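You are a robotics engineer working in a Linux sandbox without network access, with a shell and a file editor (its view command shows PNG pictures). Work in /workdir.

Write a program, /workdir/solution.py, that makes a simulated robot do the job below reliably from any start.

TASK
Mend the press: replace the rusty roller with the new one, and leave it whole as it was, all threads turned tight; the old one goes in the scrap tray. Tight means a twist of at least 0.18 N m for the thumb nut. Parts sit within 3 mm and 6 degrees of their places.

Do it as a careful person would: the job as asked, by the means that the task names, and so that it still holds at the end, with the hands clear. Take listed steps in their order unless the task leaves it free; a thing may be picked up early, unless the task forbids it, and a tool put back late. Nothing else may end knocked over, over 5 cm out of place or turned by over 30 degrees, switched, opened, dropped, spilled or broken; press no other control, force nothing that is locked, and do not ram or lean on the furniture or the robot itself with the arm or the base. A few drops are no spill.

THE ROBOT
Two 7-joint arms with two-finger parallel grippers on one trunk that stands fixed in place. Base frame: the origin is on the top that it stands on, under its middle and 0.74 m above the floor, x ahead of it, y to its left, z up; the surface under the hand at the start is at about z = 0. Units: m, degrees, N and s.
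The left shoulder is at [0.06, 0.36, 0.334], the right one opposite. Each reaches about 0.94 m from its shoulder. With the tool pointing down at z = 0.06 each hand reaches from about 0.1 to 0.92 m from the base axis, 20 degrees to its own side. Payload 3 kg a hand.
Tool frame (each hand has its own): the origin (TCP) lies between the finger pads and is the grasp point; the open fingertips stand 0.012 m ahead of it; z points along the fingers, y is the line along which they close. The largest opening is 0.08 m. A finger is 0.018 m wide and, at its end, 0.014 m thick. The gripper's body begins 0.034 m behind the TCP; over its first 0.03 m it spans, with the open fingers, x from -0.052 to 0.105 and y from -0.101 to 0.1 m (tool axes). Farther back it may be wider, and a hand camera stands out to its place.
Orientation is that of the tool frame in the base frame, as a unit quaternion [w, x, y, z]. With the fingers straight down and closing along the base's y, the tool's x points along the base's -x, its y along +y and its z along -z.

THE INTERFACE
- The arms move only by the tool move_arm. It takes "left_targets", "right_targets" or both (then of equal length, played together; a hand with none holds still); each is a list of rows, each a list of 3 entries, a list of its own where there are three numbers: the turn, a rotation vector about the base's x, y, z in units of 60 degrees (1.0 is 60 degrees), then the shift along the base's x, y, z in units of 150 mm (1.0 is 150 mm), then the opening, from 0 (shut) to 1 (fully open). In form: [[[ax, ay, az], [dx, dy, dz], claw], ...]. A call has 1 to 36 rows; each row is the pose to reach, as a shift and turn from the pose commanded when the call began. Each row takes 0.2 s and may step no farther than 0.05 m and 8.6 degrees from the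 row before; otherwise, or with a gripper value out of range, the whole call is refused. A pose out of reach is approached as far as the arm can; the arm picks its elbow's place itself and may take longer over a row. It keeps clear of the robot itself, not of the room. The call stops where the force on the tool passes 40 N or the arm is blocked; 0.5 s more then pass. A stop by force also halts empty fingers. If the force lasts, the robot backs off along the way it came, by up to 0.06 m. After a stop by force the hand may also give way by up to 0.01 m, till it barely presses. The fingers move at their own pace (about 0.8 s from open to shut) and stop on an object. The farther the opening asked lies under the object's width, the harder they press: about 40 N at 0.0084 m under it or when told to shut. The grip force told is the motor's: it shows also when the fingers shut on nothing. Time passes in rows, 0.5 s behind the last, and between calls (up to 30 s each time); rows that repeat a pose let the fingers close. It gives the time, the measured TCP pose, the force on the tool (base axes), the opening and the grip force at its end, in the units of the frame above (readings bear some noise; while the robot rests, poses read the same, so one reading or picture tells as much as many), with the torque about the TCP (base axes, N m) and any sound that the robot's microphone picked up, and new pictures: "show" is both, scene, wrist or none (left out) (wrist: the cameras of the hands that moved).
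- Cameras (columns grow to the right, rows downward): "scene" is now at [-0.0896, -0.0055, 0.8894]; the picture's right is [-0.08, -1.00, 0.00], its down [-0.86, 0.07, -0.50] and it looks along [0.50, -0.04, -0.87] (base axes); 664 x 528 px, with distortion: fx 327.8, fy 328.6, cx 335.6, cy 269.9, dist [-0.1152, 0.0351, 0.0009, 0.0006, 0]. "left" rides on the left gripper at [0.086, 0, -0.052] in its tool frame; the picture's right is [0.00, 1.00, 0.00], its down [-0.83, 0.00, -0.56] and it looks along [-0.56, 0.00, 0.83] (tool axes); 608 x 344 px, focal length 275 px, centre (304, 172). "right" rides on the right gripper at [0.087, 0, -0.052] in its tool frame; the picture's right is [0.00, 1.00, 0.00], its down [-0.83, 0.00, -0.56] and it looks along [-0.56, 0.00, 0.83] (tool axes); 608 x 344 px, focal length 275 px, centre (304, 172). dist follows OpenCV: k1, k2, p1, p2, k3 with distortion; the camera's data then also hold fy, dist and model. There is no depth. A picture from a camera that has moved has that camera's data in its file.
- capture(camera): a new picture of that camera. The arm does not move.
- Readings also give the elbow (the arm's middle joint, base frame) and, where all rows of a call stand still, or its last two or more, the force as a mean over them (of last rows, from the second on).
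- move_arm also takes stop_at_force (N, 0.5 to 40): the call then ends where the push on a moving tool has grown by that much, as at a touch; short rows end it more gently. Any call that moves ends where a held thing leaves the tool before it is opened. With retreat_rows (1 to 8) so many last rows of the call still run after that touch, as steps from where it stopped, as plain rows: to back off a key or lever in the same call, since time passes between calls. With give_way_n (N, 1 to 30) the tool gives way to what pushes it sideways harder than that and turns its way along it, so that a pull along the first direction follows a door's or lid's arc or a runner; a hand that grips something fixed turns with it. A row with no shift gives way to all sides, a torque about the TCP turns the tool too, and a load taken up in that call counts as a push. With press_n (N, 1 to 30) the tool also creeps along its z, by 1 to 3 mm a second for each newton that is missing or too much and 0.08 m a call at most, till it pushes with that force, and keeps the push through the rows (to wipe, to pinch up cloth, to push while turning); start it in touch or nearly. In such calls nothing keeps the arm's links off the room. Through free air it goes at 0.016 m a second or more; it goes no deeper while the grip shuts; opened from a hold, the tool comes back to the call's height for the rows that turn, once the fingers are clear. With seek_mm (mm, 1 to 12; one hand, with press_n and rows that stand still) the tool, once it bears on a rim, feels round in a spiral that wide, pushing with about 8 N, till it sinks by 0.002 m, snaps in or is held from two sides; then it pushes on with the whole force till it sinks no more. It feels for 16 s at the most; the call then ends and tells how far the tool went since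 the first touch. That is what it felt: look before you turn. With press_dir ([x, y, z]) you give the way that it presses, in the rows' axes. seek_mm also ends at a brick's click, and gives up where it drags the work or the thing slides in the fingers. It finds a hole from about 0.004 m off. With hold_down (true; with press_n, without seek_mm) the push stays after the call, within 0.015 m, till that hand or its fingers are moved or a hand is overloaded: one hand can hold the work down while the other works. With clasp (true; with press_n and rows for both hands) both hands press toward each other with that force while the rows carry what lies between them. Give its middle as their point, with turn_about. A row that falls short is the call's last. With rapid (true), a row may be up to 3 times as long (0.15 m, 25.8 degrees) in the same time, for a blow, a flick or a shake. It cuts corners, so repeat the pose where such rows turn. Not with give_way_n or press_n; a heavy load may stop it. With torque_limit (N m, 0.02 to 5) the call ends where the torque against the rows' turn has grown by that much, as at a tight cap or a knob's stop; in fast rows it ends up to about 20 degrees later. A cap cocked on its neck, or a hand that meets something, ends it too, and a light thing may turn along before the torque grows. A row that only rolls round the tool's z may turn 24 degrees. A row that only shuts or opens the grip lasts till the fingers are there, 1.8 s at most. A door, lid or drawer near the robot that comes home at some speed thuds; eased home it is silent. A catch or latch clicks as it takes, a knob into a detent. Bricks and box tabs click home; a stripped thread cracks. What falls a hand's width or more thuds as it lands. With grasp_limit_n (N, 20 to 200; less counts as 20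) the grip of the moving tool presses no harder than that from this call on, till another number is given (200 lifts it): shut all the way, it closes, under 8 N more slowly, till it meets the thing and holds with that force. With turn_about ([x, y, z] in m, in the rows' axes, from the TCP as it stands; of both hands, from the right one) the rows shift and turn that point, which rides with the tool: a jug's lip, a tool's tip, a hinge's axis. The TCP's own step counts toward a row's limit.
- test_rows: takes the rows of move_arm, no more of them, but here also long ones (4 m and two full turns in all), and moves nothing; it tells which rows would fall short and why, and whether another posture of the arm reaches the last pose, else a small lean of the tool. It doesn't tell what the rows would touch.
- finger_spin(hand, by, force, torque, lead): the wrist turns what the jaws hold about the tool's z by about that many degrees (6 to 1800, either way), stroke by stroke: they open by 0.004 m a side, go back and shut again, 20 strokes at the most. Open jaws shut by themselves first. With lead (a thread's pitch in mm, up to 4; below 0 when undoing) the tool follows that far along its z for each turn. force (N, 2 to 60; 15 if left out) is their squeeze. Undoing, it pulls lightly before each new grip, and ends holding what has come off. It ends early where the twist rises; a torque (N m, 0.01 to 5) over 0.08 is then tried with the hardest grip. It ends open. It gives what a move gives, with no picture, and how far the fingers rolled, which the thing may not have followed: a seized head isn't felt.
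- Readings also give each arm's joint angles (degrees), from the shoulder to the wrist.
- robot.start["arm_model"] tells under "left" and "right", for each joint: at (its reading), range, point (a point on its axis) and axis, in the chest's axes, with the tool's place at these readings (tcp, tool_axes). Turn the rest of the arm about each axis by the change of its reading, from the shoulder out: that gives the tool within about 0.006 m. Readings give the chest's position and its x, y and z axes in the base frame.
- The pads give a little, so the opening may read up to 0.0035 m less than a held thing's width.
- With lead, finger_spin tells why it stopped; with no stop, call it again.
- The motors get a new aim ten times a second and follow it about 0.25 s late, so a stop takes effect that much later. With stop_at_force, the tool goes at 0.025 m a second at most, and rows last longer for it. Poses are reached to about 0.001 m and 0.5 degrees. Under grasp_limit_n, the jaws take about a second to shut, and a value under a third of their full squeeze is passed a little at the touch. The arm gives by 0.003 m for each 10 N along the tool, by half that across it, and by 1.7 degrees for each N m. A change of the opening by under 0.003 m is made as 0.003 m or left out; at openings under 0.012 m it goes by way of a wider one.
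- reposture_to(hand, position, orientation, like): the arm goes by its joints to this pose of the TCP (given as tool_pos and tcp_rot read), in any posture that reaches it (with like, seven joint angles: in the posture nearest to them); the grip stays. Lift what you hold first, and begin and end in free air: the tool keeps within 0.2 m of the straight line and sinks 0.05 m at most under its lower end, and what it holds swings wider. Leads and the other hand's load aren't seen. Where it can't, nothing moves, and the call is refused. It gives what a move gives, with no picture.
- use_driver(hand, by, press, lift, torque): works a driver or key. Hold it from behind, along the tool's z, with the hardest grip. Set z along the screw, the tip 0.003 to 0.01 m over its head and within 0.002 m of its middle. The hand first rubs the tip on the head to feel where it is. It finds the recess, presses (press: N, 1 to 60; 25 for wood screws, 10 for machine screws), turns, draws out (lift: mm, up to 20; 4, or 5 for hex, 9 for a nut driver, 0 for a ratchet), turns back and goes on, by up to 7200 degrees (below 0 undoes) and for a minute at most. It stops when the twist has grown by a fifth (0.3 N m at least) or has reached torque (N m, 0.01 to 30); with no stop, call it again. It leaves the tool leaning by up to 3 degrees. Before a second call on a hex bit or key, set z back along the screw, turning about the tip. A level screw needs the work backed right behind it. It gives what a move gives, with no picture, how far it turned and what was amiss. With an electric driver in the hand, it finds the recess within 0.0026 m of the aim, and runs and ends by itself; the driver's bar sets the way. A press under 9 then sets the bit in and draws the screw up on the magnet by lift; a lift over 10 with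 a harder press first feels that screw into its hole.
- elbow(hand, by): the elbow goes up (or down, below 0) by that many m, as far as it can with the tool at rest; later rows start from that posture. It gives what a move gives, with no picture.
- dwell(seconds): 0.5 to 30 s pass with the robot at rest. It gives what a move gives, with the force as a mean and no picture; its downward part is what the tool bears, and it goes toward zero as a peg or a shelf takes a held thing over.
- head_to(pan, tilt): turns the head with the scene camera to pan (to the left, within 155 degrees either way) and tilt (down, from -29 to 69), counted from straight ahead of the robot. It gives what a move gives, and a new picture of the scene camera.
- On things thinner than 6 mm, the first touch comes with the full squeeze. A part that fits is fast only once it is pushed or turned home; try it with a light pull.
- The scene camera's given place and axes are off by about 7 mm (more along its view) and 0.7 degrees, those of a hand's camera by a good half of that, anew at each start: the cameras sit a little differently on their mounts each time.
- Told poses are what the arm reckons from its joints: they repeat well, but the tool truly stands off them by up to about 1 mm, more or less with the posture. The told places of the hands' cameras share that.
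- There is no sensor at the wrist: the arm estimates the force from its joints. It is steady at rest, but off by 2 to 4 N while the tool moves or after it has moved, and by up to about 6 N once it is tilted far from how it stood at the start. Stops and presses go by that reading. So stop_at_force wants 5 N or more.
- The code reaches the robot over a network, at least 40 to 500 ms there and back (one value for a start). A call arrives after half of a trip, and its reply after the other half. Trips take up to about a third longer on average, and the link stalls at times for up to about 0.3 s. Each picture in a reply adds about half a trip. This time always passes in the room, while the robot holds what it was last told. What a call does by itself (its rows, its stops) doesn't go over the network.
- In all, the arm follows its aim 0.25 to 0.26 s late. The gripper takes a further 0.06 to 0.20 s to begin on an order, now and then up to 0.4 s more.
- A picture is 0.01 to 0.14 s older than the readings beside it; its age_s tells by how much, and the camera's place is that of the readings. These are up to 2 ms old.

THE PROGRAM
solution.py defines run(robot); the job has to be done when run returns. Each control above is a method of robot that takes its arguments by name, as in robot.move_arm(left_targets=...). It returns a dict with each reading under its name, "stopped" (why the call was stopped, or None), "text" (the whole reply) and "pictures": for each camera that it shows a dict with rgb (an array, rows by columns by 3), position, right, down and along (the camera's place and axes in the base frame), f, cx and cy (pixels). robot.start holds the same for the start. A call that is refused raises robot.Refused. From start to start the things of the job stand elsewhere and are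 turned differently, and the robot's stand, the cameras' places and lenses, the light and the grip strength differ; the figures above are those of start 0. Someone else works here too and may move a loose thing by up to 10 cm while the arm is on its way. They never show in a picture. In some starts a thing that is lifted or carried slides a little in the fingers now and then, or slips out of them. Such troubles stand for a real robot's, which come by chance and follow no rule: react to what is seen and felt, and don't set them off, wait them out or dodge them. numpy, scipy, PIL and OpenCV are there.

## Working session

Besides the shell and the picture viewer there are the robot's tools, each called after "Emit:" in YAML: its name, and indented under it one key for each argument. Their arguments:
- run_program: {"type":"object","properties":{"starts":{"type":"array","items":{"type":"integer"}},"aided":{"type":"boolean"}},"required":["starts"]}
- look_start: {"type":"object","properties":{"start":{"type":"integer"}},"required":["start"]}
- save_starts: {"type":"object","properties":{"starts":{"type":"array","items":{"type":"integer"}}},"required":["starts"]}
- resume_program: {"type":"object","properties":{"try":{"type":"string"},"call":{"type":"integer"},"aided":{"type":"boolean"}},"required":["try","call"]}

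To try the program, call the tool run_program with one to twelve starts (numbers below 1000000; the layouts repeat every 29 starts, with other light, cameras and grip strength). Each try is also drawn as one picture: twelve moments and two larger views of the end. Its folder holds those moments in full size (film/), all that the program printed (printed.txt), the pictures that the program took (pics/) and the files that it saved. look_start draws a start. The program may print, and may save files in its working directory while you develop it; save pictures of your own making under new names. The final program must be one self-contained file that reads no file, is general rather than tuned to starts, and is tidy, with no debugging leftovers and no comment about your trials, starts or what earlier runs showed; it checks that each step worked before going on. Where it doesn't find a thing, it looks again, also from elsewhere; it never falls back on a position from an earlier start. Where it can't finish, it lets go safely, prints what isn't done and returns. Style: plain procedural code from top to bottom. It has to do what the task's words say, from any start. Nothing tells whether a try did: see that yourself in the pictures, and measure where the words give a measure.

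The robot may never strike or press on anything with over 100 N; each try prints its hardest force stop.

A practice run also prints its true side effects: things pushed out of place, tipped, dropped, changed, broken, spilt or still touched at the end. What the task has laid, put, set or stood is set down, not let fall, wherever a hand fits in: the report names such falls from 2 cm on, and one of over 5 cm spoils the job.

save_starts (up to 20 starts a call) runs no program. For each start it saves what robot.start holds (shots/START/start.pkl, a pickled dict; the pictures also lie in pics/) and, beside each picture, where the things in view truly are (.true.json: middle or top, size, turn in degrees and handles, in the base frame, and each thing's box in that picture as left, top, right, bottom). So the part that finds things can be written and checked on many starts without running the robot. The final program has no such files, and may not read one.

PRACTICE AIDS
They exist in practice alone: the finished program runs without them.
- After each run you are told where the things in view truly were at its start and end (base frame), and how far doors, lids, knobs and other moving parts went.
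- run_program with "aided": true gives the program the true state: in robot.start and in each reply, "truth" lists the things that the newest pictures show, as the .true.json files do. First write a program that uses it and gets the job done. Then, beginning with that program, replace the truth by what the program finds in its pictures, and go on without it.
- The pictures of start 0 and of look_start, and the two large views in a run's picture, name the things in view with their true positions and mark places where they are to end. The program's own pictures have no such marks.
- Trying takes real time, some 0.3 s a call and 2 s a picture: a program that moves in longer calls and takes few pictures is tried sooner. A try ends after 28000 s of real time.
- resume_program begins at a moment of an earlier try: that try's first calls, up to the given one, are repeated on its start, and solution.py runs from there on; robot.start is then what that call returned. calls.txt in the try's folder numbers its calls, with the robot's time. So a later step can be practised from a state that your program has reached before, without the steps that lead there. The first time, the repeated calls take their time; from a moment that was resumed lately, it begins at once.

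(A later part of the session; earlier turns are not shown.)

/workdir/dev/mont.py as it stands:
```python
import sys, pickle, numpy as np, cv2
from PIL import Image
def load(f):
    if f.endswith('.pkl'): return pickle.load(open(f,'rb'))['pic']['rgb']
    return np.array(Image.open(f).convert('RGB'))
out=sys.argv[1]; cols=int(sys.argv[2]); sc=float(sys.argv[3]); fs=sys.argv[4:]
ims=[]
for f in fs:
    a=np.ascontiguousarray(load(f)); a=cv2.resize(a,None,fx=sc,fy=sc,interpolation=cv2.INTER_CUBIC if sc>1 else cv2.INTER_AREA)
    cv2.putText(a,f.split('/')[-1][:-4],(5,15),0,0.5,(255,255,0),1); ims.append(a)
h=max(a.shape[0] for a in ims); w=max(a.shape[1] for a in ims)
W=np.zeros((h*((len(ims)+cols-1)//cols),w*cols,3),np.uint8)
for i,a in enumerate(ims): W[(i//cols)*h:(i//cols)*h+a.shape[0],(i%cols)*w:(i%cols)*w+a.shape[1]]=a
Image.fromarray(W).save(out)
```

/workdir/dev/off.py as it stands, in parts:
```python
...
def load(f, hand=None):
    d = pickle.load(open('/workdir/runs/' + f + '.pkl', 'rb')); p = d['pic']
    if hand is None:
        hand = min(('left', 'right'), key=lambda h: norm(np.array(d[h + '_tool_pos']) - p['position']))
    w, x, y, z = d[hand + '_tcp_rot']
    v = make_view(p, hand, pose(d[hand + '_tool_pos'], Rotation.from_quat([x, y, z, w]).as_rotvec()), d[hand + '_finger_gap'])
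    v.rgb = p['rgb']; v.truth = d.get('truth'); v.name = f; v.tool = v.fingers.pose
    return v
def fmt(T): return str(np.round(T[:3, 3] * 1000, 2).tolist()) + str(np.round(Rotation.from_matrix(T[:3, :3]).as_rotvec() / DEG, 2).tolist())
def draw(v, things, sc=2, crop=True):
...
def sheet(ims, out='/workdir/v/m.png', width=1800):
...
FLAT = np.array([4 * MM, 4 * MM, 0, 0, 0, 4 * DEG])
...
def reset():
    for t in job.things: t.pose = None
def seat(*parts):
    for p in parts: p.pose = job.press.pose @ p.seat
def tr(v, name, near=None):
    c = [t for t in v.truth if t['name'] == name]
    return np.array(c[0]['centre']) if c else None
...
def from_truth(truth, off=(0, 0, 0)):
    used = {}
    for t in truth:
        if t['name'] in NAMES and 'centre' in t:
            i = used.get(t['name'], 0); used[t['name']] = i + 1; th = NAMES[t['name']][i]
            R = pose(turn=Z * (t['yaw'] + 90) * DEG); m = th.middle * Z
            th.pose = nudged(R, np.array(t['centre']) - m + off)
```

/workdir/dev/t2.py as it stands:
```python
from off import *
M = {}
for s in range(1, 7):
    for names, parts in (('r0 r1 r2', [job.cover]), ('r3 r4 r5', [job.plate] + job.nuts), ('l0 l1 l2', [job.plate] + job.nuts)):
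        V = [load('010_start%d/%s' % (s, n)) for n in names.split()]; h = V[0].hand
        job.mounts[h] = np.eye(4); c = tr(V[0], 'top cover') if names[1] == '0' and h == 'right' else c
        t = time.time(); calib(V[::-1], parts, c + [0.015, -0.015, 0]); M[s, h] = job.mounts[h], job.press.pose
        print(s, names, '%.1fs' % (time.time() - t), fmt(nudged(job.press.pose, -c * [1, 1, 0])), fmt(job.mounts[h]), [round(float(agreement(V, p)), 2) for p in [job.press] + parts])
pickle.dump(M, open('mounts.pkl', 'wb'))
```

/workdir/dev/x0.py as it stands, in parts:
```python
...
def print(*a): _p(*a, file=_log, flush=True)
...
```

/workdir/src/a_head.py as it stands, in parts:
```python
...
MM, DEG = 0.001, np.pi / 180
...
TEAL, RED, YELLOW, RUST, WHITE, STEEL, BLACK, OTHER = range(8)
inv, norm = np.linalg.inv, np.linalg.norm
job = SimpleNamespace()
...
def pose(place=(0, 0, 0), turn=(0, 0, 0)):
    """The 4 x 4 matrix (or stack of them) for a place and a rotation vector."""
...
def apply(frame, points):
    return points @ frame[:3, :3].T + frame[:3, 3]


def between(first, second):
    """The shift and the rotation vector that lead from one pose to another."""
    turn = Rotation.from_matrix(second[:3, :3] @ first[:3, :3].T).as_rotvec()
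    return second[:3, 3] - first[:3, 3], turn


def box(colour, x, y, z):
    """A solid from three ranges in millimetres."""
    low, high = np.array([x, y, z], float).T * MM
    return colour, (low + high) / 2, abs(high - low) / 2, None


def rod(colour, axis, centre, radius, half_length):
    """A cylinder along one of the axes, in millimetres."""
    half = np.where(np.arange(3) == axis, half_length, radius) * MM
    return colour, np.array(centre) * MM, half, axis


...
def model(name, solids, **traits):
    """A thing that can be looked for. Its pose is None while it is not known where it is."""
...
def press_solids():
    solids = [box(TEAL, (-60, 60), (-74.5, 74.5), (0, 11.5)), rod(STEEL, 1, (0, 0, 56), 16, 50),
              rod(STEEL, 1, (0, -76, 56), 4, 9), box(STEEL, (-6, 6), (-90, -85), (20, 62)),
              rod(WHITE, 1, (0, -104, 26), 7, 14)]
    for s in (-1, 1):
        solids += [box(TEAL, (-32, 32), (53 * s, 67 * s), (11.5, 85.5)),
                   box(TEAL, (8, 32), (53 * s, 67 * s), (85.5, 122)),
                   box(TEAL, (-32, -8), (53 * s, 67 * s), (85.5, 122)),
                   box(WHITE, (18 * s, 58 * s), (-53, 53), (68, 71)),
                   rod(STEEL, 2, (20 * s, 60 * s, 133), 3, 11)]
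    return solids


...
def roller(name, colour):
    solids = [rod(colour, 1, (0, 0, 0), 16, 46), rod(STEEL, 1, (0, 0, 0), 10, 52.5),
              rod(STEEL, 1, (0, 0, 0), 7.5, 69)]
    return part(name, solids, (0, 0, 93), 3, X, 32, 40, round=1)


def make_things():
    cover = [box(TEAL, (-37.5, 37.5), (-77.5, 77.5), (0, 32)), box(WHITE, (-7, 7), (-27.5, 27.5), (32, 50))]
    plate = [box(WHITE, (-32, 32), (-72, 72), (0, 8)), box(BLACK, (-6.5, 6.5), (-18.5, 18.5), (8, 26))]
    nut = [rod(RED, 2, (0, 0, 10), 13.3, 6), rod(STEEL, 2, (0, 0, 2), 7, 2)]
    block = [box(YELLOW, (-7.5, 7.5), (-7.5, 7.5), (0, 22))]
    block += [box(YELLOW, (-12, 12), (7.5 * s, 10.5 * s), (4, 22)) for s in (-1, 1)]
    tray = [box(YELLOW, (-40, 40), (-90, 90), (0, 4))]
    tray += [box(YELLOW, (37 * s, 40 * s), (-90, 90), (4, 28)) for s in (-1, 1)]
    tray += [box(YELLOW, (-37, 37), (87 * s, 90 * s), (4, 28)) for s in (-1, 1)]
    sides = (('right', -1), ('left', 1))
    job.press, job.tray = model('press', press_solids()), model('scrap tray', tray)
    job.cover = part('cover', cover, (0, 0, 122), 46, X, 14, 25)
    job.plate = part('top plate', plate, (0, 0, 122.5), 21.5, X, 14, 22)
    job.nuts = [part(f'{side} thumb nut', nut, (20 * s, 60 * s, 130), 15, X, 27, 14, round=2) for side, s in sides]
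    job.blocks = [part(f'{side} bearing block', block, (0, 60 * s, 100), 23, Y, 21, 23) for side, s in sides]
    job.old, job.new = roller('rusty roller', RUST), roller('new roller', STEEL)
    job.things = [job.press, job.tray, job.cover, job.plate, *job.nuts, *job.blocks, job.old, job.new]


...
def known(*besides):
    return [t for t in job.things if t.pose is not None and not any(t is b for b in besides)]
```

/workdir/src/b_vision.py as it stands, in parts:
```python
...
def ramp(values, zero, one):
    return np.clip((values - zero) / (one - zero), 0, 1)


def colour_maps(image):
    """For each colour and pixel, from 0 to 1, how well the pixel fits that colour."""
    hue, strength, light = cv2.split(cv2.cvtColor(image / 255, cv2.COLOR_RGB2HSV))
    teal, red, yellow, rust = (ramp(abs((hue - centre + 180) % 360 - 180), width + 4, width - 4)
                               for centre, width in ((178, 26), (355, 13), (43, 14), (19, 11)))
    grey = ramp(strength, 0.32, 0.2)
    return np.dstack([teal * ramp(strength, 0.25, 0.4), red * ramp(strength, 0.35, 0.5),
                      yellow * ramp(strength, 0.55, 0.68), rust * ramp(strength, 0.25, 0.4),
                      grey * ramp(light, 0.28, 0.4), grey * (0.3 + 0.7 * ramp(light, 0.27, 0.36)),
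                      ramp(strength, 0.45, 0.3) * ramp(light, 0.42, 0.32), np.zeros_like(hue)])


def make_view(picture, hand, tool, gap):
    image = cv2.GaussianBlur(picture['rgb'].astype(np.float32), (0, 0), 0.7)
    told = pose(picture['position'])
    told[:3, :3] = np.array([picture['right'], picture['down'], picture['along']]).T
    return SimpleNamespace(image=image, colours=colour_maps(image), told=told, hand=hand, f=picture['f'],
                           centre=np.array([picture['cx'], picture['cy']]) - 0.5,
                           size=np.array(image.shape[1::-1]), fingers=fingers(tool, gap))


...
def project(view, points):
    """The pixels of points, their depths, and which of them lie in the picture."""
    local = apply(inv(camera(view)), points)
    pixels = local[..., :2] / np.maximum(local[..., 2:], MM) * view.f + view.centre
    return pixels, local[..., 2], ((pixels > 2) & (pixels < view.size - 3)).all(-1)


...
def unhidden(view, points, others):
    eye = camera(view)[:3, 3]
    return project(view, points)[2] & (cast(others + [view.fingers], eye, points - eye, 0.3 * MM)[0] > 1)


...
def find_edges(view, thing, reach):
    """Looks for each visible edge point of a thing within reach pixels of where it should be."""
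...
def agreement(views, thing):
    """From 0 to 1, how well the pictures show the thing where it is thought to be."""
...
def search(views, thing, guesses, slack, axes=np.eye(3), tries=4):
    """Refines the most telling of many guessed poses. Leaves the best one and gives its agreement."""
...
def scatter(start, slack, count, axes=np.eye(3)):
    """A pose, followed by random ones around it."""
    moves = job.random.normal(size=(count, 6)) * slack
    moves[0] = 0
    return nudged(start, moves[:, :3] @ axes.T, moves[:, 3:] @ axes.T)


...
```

```bash
cd /workdir/dev && cat > t4.py <<'EOF'
from off import *
job.mounts['right'] = pose(np.array([-4.08, 3.95, -4.94]) * MM, X * -0.27 * DEG)
truth = [dict(name=n, centre=c, yaw=y) for n, c, y in [('new roller', [.305, -.24, .025], -90), ('bearing block', [.334, .238, .02], 0), ('bearing block', [.554, -.15, .011], -90), ('top plate', [.465, -.2, .022], -90), ('top cover', [.254, .241, .034], -90), ('thumb nut', [.334, .28, .017], 0), ('thumb nut', [.334, .199, .017], 0), ('rusty roller', [.44, .231, .029], -90), ('scrap tray', [.44, .23, .023], -90), ('die press frame', [.355, 0, .081], -90)]]
out = []
def show(n, th, sc):
    v = load(n); from_truth(truth, (0.0005, -0.0008, -0.0003)); fit([v], [th], FLAT); print(n, th.name, fmt(th.pose), round(agreement([v], th), 2))
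    a = draw(v, [th], sc); v.image = v.rgb; e = find_edges(v, th, 3); uv = e.pixels; p = np.maximum(uv.min(0) - 15, 0).astype(int); q = (uv.max(0) + 15).astype(int)
    out.append(a)
    if sc > 3: out.append(cv2.resize(v.rgb[p[1]:q[1], p[0]:q[0]], None, fx=sc, fy=sc, interpolation=cv2.INTER_CUBIC))
show('009_start0/k5', job.blocks[1], 4); show('009_start0/k6', job.blocks[1], 4); show('009_start0/k7', job.blocks[1], 4); show('009_start0/k9', job.blocks[0], 4)
show('009_start0/k9', job.tray, 2); show('009_start0/k10', job.tray, 2); show('009_start0/k8', job.new, 2); show('009_start0/k10', job.new, 3); show('008_start0/j4', job.new, 3)
sheet(out)
EOF
python3 t4.py
```

```text
009_start0/k5 left bearing block [555.4, -149.6, -0.3][0.0, 0.0, -0.32] 0.87
009_start0/k6 left bearing block [555.51, -150.82, -0.3][0.0, 0.0, -0.55] 0.7
009_start0/k7 left bearing block [555.23, -149.9, -0.3][0.0, 0.0, -0.0] 0.81
009_start0/k9 right bearing block [334.65, 238.19, 8.7][0.0, 0.0, 89.43] 0.69
009_start0/k9 scrap tray [441.05, 230.17, 8.7][0.0, 0.0, 0.1] 0.72
009_start0/k10 scrap tray [439.57, 230.85, 8.7][0.0, 0.0, 0.24] 0.72
009_start0/k8 new roller [304.89, -241.29, 24.7][0.0, 0.0, 0.03] 0.5
009_start0/k10 new roller [304.75, -241.78, 24.7][0.0, 0.0, -0.89] 0.61
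008_start0/j4 new roller [305.63, -241.72, 24.7][0.0, 0.0, 0.5] 0.71
```

View /workdir/v/m.png

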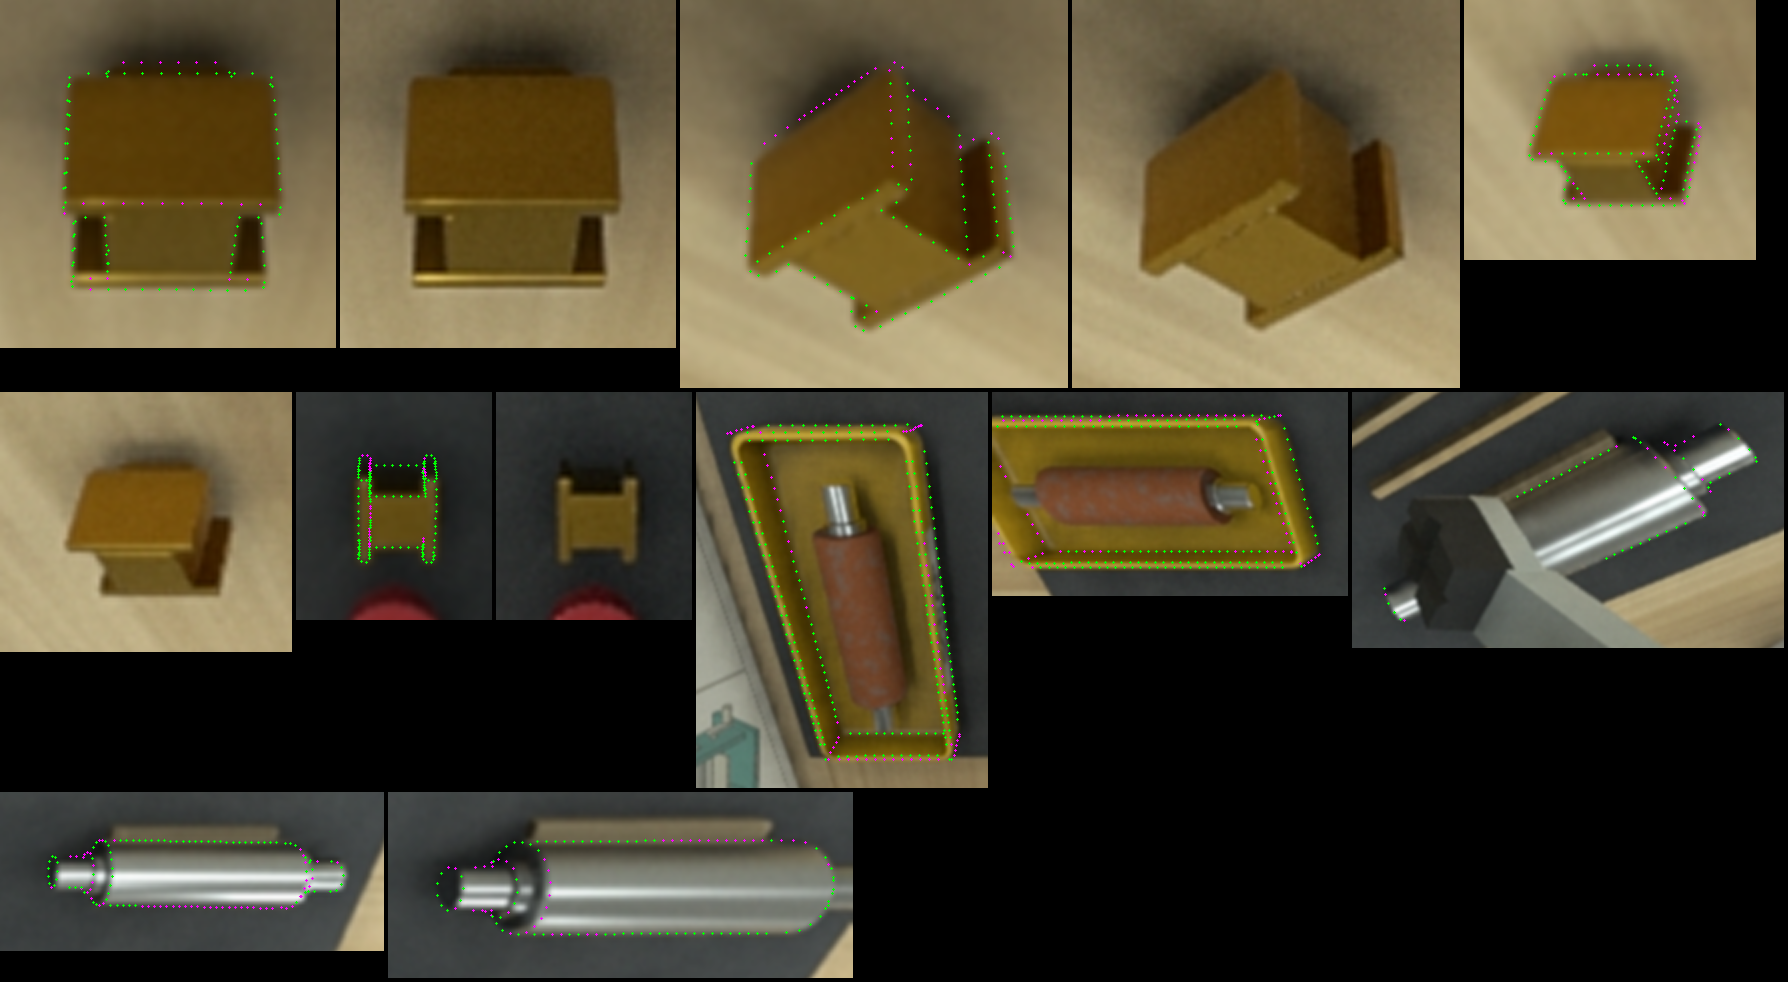

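```bash
cd /workdir/dev && cat > t5.py <<'EOF'
from off import *
job.mounts['right'] = pose(np.array([-4.08, 3.95, -4.94]) * MM, X * -0.27 * DEG)
def tune(make, p, groups, steps=(0.8, 0.4, 0.2)):
    def cost(p):
        th = model('x', make(**p)); tot = 0; n = 0
        for V, T, sl, pre in groups:
            reset(); pre(); th.pose = T; fit(V, [th], sl, reaches=(4, 3, 2))
            for v in V:
                e = find_edges(v, th, 3); tot += (e.weight * np.exp(-(e.offset / .8) ** 2)).sum(); n += len(e.weight)
        return tot / n
    best = cost(p); print(round(best, 3))
    for s in steps:
        for k in p:
            for d in (s, -s):
                while True:
                    q = dict(p); q[k] = round(q[k] + d, 2); c = cost(q)
                    if c <= best + 0.001: break
                    best, p = c, q
    print(round(best, 3), p)
F = FLAT + [0, 0, MM, 0, 0, 0]; none = lambda: None
def block(w, i, o, x, k0, k1): return [box(YELLOW, (-w, w), (-i, i), (0, k1))] + [box(YELLOW, (-x, x), (i * s, o * s), (k0, k1)) for s in (-1, 1)]
tune(block, dict(w=7.5, i=7.5, o=10.5, x=12, k0=4, k1=22), [([load('009_start0/k%d' % i) for i in (5, 6, 7)] + [load('008_start0/h03')], pose((.5553, -.150, -.0003)), F, none)])
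def roll(c): return lambda r, l, o, ol, j, jl: [rod(c, 1, (0, 0, 0), r, l), rod(STEEL, 1, (0, 0, 0), o, ol), rod(STEEL, 1, (0, 0, 0), j, jl)]
v = load('008_start0/i2'); v3 = load('008_start0/i3'); FREE = np.array([3 * MM] * 3 + [3 * DEG] * 3)
tune(roll(RUST), dict(r=16, l=46, o=10, ol=52.5, j=7.5, jl=69), [([v], pose(v.tool[:3, 3] - Z * .002), FREE, none), ([load('009_start0/k9'), load('009_start0/k10')], pose((.4405, .231, .029)), FREE, none)])
tune(roll(STEEL), dict(r=16, l=46, o=10, ol=52.5, j=7.5, jl=69), [([load(n) for n in '003_start0/a0 003_start0/a1 003_start0/a5 003_start0/a7 009_start0/k10 009_start0/k8 008_start0/h00 008_start0/j4'.split()], pose((.3055, -.2408, .025)), F, none)])
EOF
python3 t5.py; cd ..; python3 dev/mont.py v/m.png 3 1 runs/008_start0/i2.pkl runs/008_start0/h02.pkl runs/007_start0/f3.pkl runs/010_start1/C2.pkl runs/010_start3/C2.pkl runs/010_start4/C3.pkl runs/010_start2/Cpre0.pkl runs/010_start6/C2.pkl runs/010_start2/B2.pkl
```

```text
0.489
0.587 {'w': 7.7, 'i': 7.5, 'o': 10.1, 'x': 12, 'k0': 5.6, 'k1': 22}
0.505
0.532 {'r': 16, 'l': 46.8, 'o': 10, 'ol': 52.3, 'j': 5.1, 'jl': 67.8}
0.235
0.326 {'r': 14.8, 'l': 47.4, 'o': 10, 'ol': 51.7, 'j': 7.1, 'jl': 69.2}
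```

View /workdir/v/m.png

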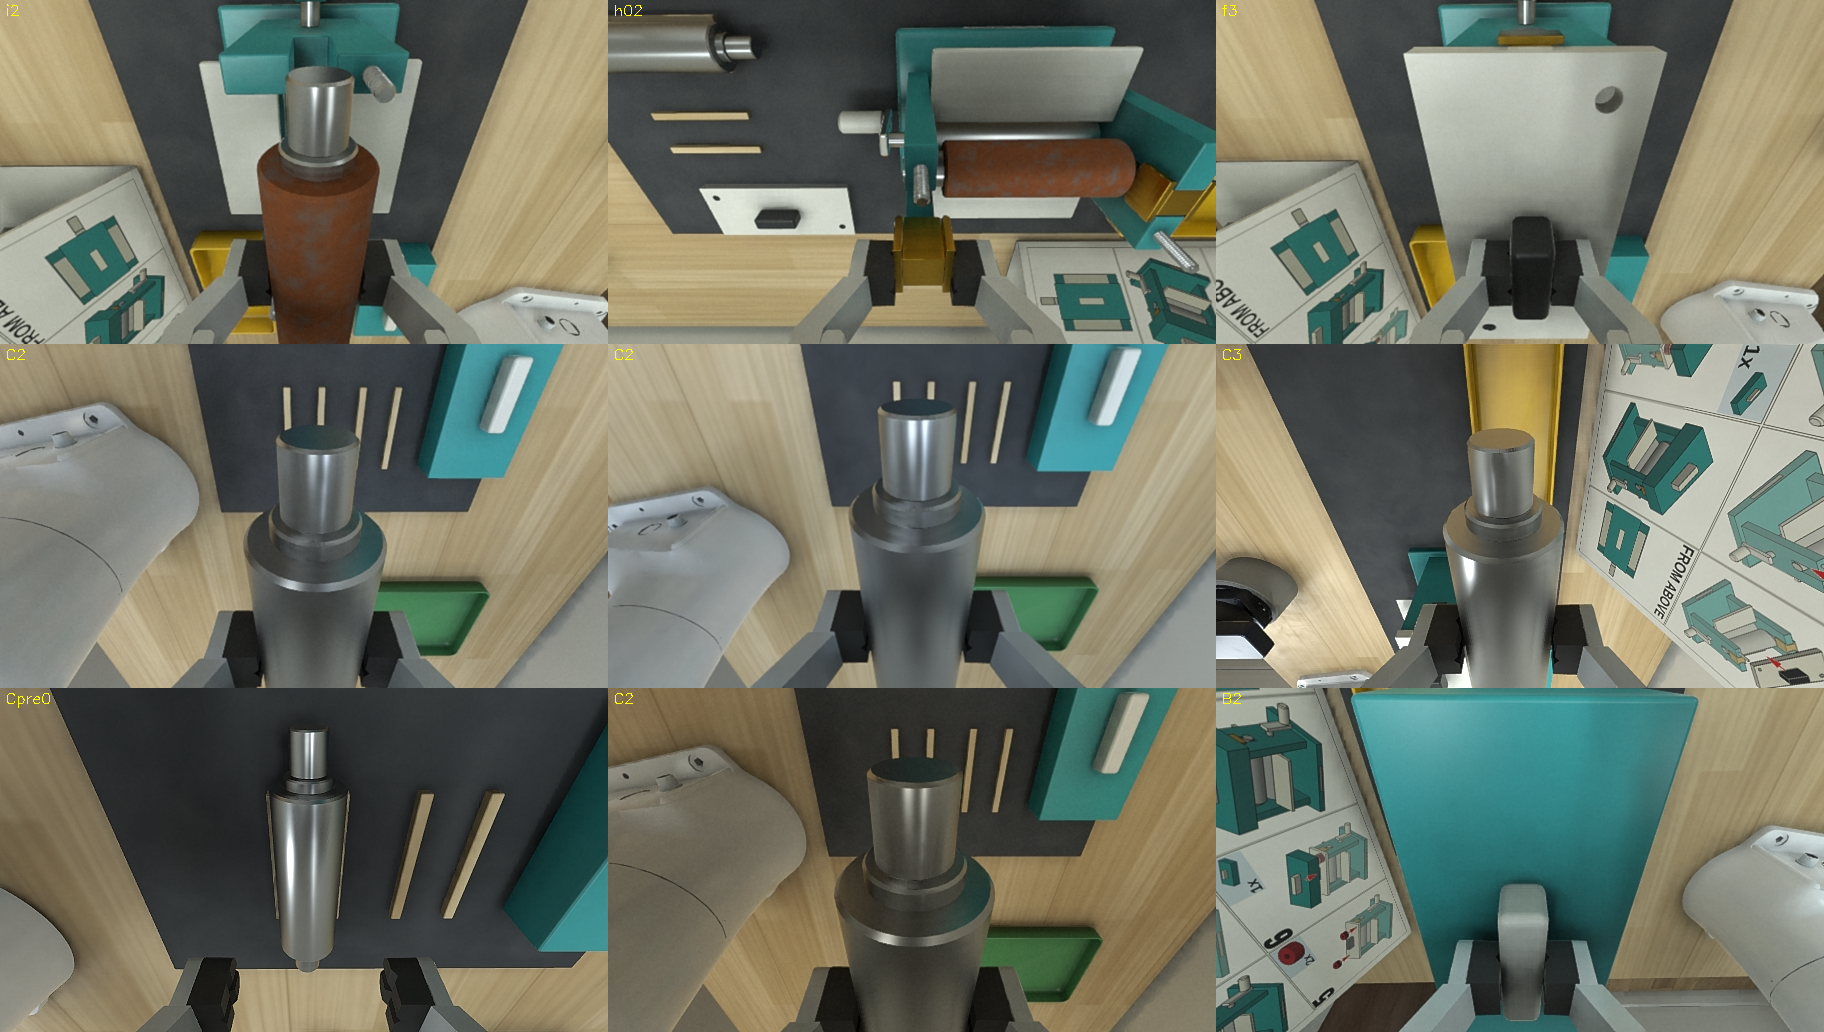

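```bash
cd /workdir/dev && cat > t6.py <<'EOF'
from off import *
M = pickle.load(open('mounts.pkl', 'rb'))
def hsv(c): 
    h = cv2.cvtColor(np.float32([[c]]) / 255, cv2.COLOR_RGB2HSV)[0, 0]; return '%3.0f/%.2f/%.2f' % tuple(h)
rng = np.random.default_rng(0)
for s in range(1, 7):
    for n in 'r0 r3 r4 r5 l0 l1 l2 Cpre0 C2'.split():
        v = load('010_start%d/%s' % (s, n)); job.mounts[v.hand], P = M[s, v.hand]; reset(); job.press.pose = P; seat(job.plate, *job.nuts)
        if n == 'r0': seat(job.cover)
        c = P[:3, 3]; out = []
        def med(pts):
            ok = unhidden(v, pts, known())
            if ok.sum() < 5: return '      -      '
            u = project(v, pts[ok])[0].round().astype(int); return hsv(np.median(v.image[u[:, 1], u[:, 0]], 0))
        out.append('mat ' + med(c + rng.uniform(-1, 1, (400, 3)) * [.14, .3, 0]))
        out.append('wood ' + med(c + [-.2, 0, -.009] + rng.uniform(-1, 1, (400, 3)) * [.03, .2, 0]))
        out.append('white ' + med(c + [0, 0, .131] + rng.uniform(-1, 1, (400, 3)) * [.03, .07, 0]))
        out.append('red ' + med(apply(job.nuts[0].pose, Z * .0165 + rng.uniform(-1, 1, (400, 3)) * [.009, .009, 0])))
        if n in ('r0', 'r3', 'r5', 'l0', 'l2', 'Cpre0'): print(s, n.ljust(5), ' '.join(out), 'mean %.2f' % (v.image.mean() / 255))
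EOF
python3 t6.py
```

```text
1 r0    mat 163/0.10/0.27 wood       -       white       -       red       -       mean 0.42
1 r3    mat 130/0.11/0.26 wood       -       white 192/0.07/0.71 red 354/0.52/0.62 mean 0.41
1 r5    mat 185/0.15/0.23 wood  45/0.21/0.63 white 183/0.06/0.63 red 355/0.63/0.58 mean 0.45
1 l0    mat 140/0.14/0.29 wood       -       white 186/0.05/0.81 red 355/0.55/0.74 mean 0.44
1 l2    mat 203/0.15/0.31 wood  42/0.22/0.77 white 179/0.04/0.78 red 356/0.64/0.75 mean 0.53
1 Cpre0 mat 200/0.17/0.22 wood  41/0.27/0.53 white       -       red       -       mean 0.32
2 r0    mat 165/0.11/0.25 wood       -       white       -       red       -       mean 0.39
2 r3    mat 110/0.12/0.25 wood       -       white 145/0.06/0.68 red 357/0.52/0.61 mean 0.39
2 r5    mat 171/0.13/0.23 wood  47/0.26/0.68 white 132/0.05/0.64 red 357/0.63/0.61 mean 0.46
2 l0    mat 144/0.06/0.24 wood       -       white 112/0.03/0.75 red 358/0.63/0.63 mean 0.40
2 l2    mat 194/0.09/0.25 wood  42/0.28/0.67 white  99/0.04/0.68 red 358/0.59/0.54 mean 0.45
2 Cpre0 mat 188/0.16/0.21 wood  39/0.31/0.50 white       -       red       -       mean 0.30
3 r0    mat 193/0.13/0.31 wood       -       white       -       red       -       mean 0.48
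3 r3    mat 177/0.13/0.31 wood       -       white 183/0.07/0.83 red 355/0.51/0.71 mean 0.50
3 r5    mat 167/0.15/0.28 wood  48/0.21/0.81 white 169/0.06/0.74 red 356/0.63/0.68 mean 0.58
3 l0    mat 162/0.12/0.28 wood       -       white 197/0.09/0.78 red 353/0.53/0.72 mean 0.44
3 l2    mat 207/0.18/0.31 wood  45/0.18/0.79 white 197/0.09/0.78 red 354/0.63/0.70 mean 0.53
3 Cpre0 mat 206/0.19/0.25 wood  45/0.20/0.69 white       -       red       -       mean 0.36
4 r0    mat 102/0.06/0.22 wood       -       white       -       red       -       mean 0.35
4 r3    mat 109/0.07/0.21 wood       -       white  65/0.05/0.61 red 359/0.56/0.56 mean 0.35
4 r5    mat 139/0.09/0.22 wood  40/0.31/0.68 white  59/0.06/0.61 red 358/0.66/0.59 mean 0.44
4 l0    mat 103/0.09/0.29 wood       -       white  96/0.04/0.88 red 358/0.55/0.80 mean 0.47
4 l2    mat 188/0.07/0.30 wood  42/0.27/0.80 white  95/0.04/0.80 red 358/0.65/0.79 mean 0.53
4 Cpre0 mat 183/0.09/0.24 wood  41/0.30/0.63 white       -       red       -       mean 0.36
5 r0    mat  83/0.08/0.20 wood       -       white       -       red       -       mean 0.32
5 r3    mat  85/0.15/0.22 wood       -       white  62/0.08/0.60 red   1/0.56/0.56 mean 0.34
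5 r5    mat 118/0.11/0.19 wood  42/0.33/0.59 white  59/0.09/0.53 red 359/0.66/0.51 mean 0.38
5 l0    mat  83/0.14/0.29 wood       -       white  62/0.09/0.90 red   1/0.55/0.83 mean 0.50
5 l2    mat 110/0.05/0.28 wood  41/0.32/0.78 white  63/0.09/0.76 red 360/0.65/0.78 mean 0.51
5 Cpre0 mat 146/0.11/0.23 wood  42/0.35/0.59 white       -       red       -       mean 0.35
6 r0    mat  63/0.13/0.19 wood       -       white       -       red       -       mean 0.31
6 r3    mat  77/0.21/0.21 wood       -       white  49/0.12/0.61 red   2/0.58/0.58 mean 0.33
6 r5    mat  85/0.11/0.18 wood  40/0.37/0.58 white  49/0.14/0.54 red   0/0.67/0.52 mean 0.36
6 l0    mat  71/0.19/0.19 wood       -       white  49/0.13/0.61 red   1/0.68/0.52 mean 0.32
6 l2    mat  66/0.07/0.21 wood  39/0.37/0.63 white  50/0.13/0.62 red   2/0.62/0.51 mean 0.40
6 Cpre0 mat  73/0.08/0.13 wood  38/0.42/0.36 white       -       red       -       mean 0.20
```

```bash
cd /workdir && python3 - <<'EOF'
s=open('src/b_vision.py').read()
a=s.index('def colour_maps'); b=s.index('def make_view')
s=s[:a]+'''def colour_maps(image):
    """For each pixel and colour, from 0 to 1, how well they match. Light counts from that of the mat."""
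    light = image.max(2)
    plain = light - image.min(2) < 0.19 * light
    mat = np.clip(np.median(np.r_[light[plain & (light < 95)], 60]), 35, 85)
    white = np.median(np.vstack([image[plain & (light > 1.7 * mat)], np.ones(3)]), 0)
    hue, strength, light = cv2.split(cv2.cvtColor(np.float32(image * white.mean() / white / mat), cv2.COLOR_RGB2HSV))
    teal, red, yellow, rust = (ramp(abs((hue - centre + 180) % 360 - 180), width + 4, width - 4)
                               for centre, width in ((178, 26), (355, 13), (42, 15), (18, 11)))
    return np.dstack([teal * ramp(strength, 0.25, 0.4), red * ramp(strength, 0.35, 0.5),
                      yellow * ramp(strength, 0.5, 0.62), rust * ramp(strength, 0.25, 0.4),
                      ramp(strength, 0.24, 0.16) * ramp(light, 1.2, 1.6),
                      ramp(strength, 0.3, 0.18) * (0.35 + 0.65 * ramp(light, 1.15, 1.5)),
                      ramp(strength, 0.45, 0.3) * ramp(light, 1.75, 1.35), np.zeros_like(hue)])


'''+s[b:]
open('src/b_vision.py','w').write(s)
s=open('src/a_head.py').read()
s=s.replace("""    solids = [box(TEAL, (-60, 60), (-74.5, 74.5), (0, 11.5)), rod(STEEL, 1, (0, 0, 56), 16, 50),
              rod(STEEL, 1, (0, -76, 56), 4, 9), box(STEEL, (-6, 6), (-90, -85), (20, 62)),
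              rod(WHITE, 1, (0, -104, 26), 7, 14)]
""","""    solids = [box(TEAL, (-60, 60), (-74.5, 74.5), (0, 11.5)), rod(STEEL, 1, (0, 0, 56), 15.7, 50)]
""")
s=s.replace("(7.5 * s, 10.5 * s), (4, 22))","(7.5 * s, 10.3 * s), (5.5, 22))").replace("rod(colour, 1, (0, 0, 0), 16, 46), rod(STEEL, 1, (0, 0, 0), 10, 52.5)","rod(colour, 1, (0, 0, 0), 15.9, 46.5), rod(STEEL, 1, (0, 0, 0), 10, 52.3)").replace("7.5, 69)","7.3, 68.8)")
s=s.replace("""    sides = (('right'""","""    crank = [rod(STEEL, 1, (0, -76, 56), 4, 9), box(STEEL, (-6, 6), (-89, -84), (20, 62)),
             rod(WHITE, 1, (0, -105, 26), 7, 14)]
    sides = (('right'""").replace("""    job.cover = part""","""    job.crank = model('crank', crank, seat=pose())
    job.cover = part""").replace("[job.press, job.tray, job.cover,","[job.press, job.crank, job.tray, job.cover,")
open('src/a_head.py','w').write(s)
EOF
cd dev && python3 t2.py > /dev/null && cat > t7.py <<'EOF'
from off import *
M = pickle.load(open('mounts.pkl', 'rb'))
HAND = np.array([1.5 * MM, 0.5 * MM, 3 * MM, 0.5 * DEG, 3 * DEG, 0.5 * DEG]); out = []
for s in range(1, 7):
    line = []
    for n, th, name in [('Apre0', job.cover, 'top cover'), ('Cpre0', job.new, 'new roller'), ('A2', job.cover, 'top cover'), ('B3', job.cover, 'top cover'), ('C1', job.new, 'new roller'), ('C2', job.new, 'new roller'), ('C3', job.new, 'new roller')]:
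        v = load('010_start%d/%s' % (s, n)); job.mounts[v.hand], P = M[s, v.hand]; reset(); job.press.pose = P; seat(job.plate, *job.nuts)
        c = tr(v, name); off = P[:3, 3] - np.r_[np.round((P[:2, 3] - [.005, 0]) / .05) * .05 + [.005, 0], .009]
        if c is None: continue
        c = c + off - th.middle * Z
        if 'pre' in n:
            q = search([v], th, scatter(pose(c + [.002, -.002, 0]), FLAT, 300), FLAT, tries=2)
            line.append('%s %.2f %s' % (n, q, np.round((th.pose[:3, 3] - c) * 1000, 1)[:2]))
        else:
            if norm(c - v.tool[:3, 3]) > .07: continue
            nominal = v.tool @ pose(Z * (th.grip + .0007), X * np.pi) @ pose(turn=Z * np.pi / 2)
            q = search([v], th, scatter(nominal, HAND * 1.5, 400, v.tool[:3, :3]), HAND, v.tool[:3, :3], tries=2)
            e = between(nominal, th.pose)
            line.append('%s %.2f %s p%.1f' % (n, q, np.round((th.pose[:3, 3] - c) @ v.tool[:3, :3] * 1000, 1), e[1] @ v.tool[:3, 1] / DEG))
        if th is job.new and n in ('Cpre0', 'C2'): out.append(draw(v, [th], 2))
    print(s, ' | '.join(line))
sheet(out)
EOF
python3 t7.py
```

```text
1 Apre0 0.84 [-0.   0.8] | Cpre0 0.61 [ 0.9 -0.9] | A2 0.24 [-5.2 -0.4  2.3] p-13.3 | B3 0.45 [-3.7 -0.   0.2] p-4.9 | C1 0.28 [-2.6  0.3  3.2] p-8.8 | C2 0.17 [ 1.7 -0.9  3.4] p-1.1 | C3 0.15 [ 3.1 -0.7  4.9] p4.2
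2 Apre0 0.95 [-0.1  1.2] | Cpre0 0.62 [-1.1 -0.5] | A2 0.21 [-1.8  0.3 -1.4] p-12.6 | B3 0.48 [ 1.3 -0.3  0. ] p-0.8 | C1 0.69 [ 0.3 -0.4 -1.8] p0.1 | C2 0.39 [-5.6 -0.1  0. ] p-2.8 | C3 0.17 [-0.4  2.1  7.1] p-4.6
3 Apre0 0.90 [-0.1  1.9] | Cpre0 0.61 [ 1.  -0.4] | A2 0.24 [-2.1 -0.1  1.2] p-10.1 | B3 0.45 [-1.8  1.8  0.2] p-1.8 | C1 0.14 [ 2.8 -1.3 13.5] p-8.6 | C2 0.24 [ 3.1 -0.1  3.9] p6.8 | C3 0.33 [-1.2  1.   3. ] p-11.0
4 Apre0 0.83 [0.3 0.1] | Cpre0 0.67 [-1.3 -0.4] | A2 0.12 [-3.  -0.3  5.3] p-18.0 | B3 0.49 [-4.1 -0.6 -0.6] p-4.2 | C1 0.20 [ 1.6  1.7 18.5] p0.4 | C2 0.30 [ 1.7 -1.2  6.2] p-0.7 | C3 0.33 [ 2.2 -0.  11. ] p-1.6
5 Apre0 0.31 [-1.9  1.9] | Cpre0 0.64 [ 1.6 -1.4] | A2 0.18 [-4.5 -0.4 -0.7] p-15.8 | B3 0.24 [-0.4 -0.1  0.6] p-9.2 | C1 0.27 [1.4 1.3 9.9] p-7.9
6 Apre0 0.78 [0.2 0.6] | Cpre0 0.61 [ 0.7 -0.1] | A2 0.33 [-0.5 -0.7 -0.8] p-4.1 | B3 0.60 [-0.7  0.4 -0.8] p-0.2 | C1 0.15 [-2.   1.2  9.2] p-6.7 | C2 0.10 [-8.1  2.  15.1] p-6.6 | C3 0.28 [ 0.5 -0.8  0.7] p1.3
```

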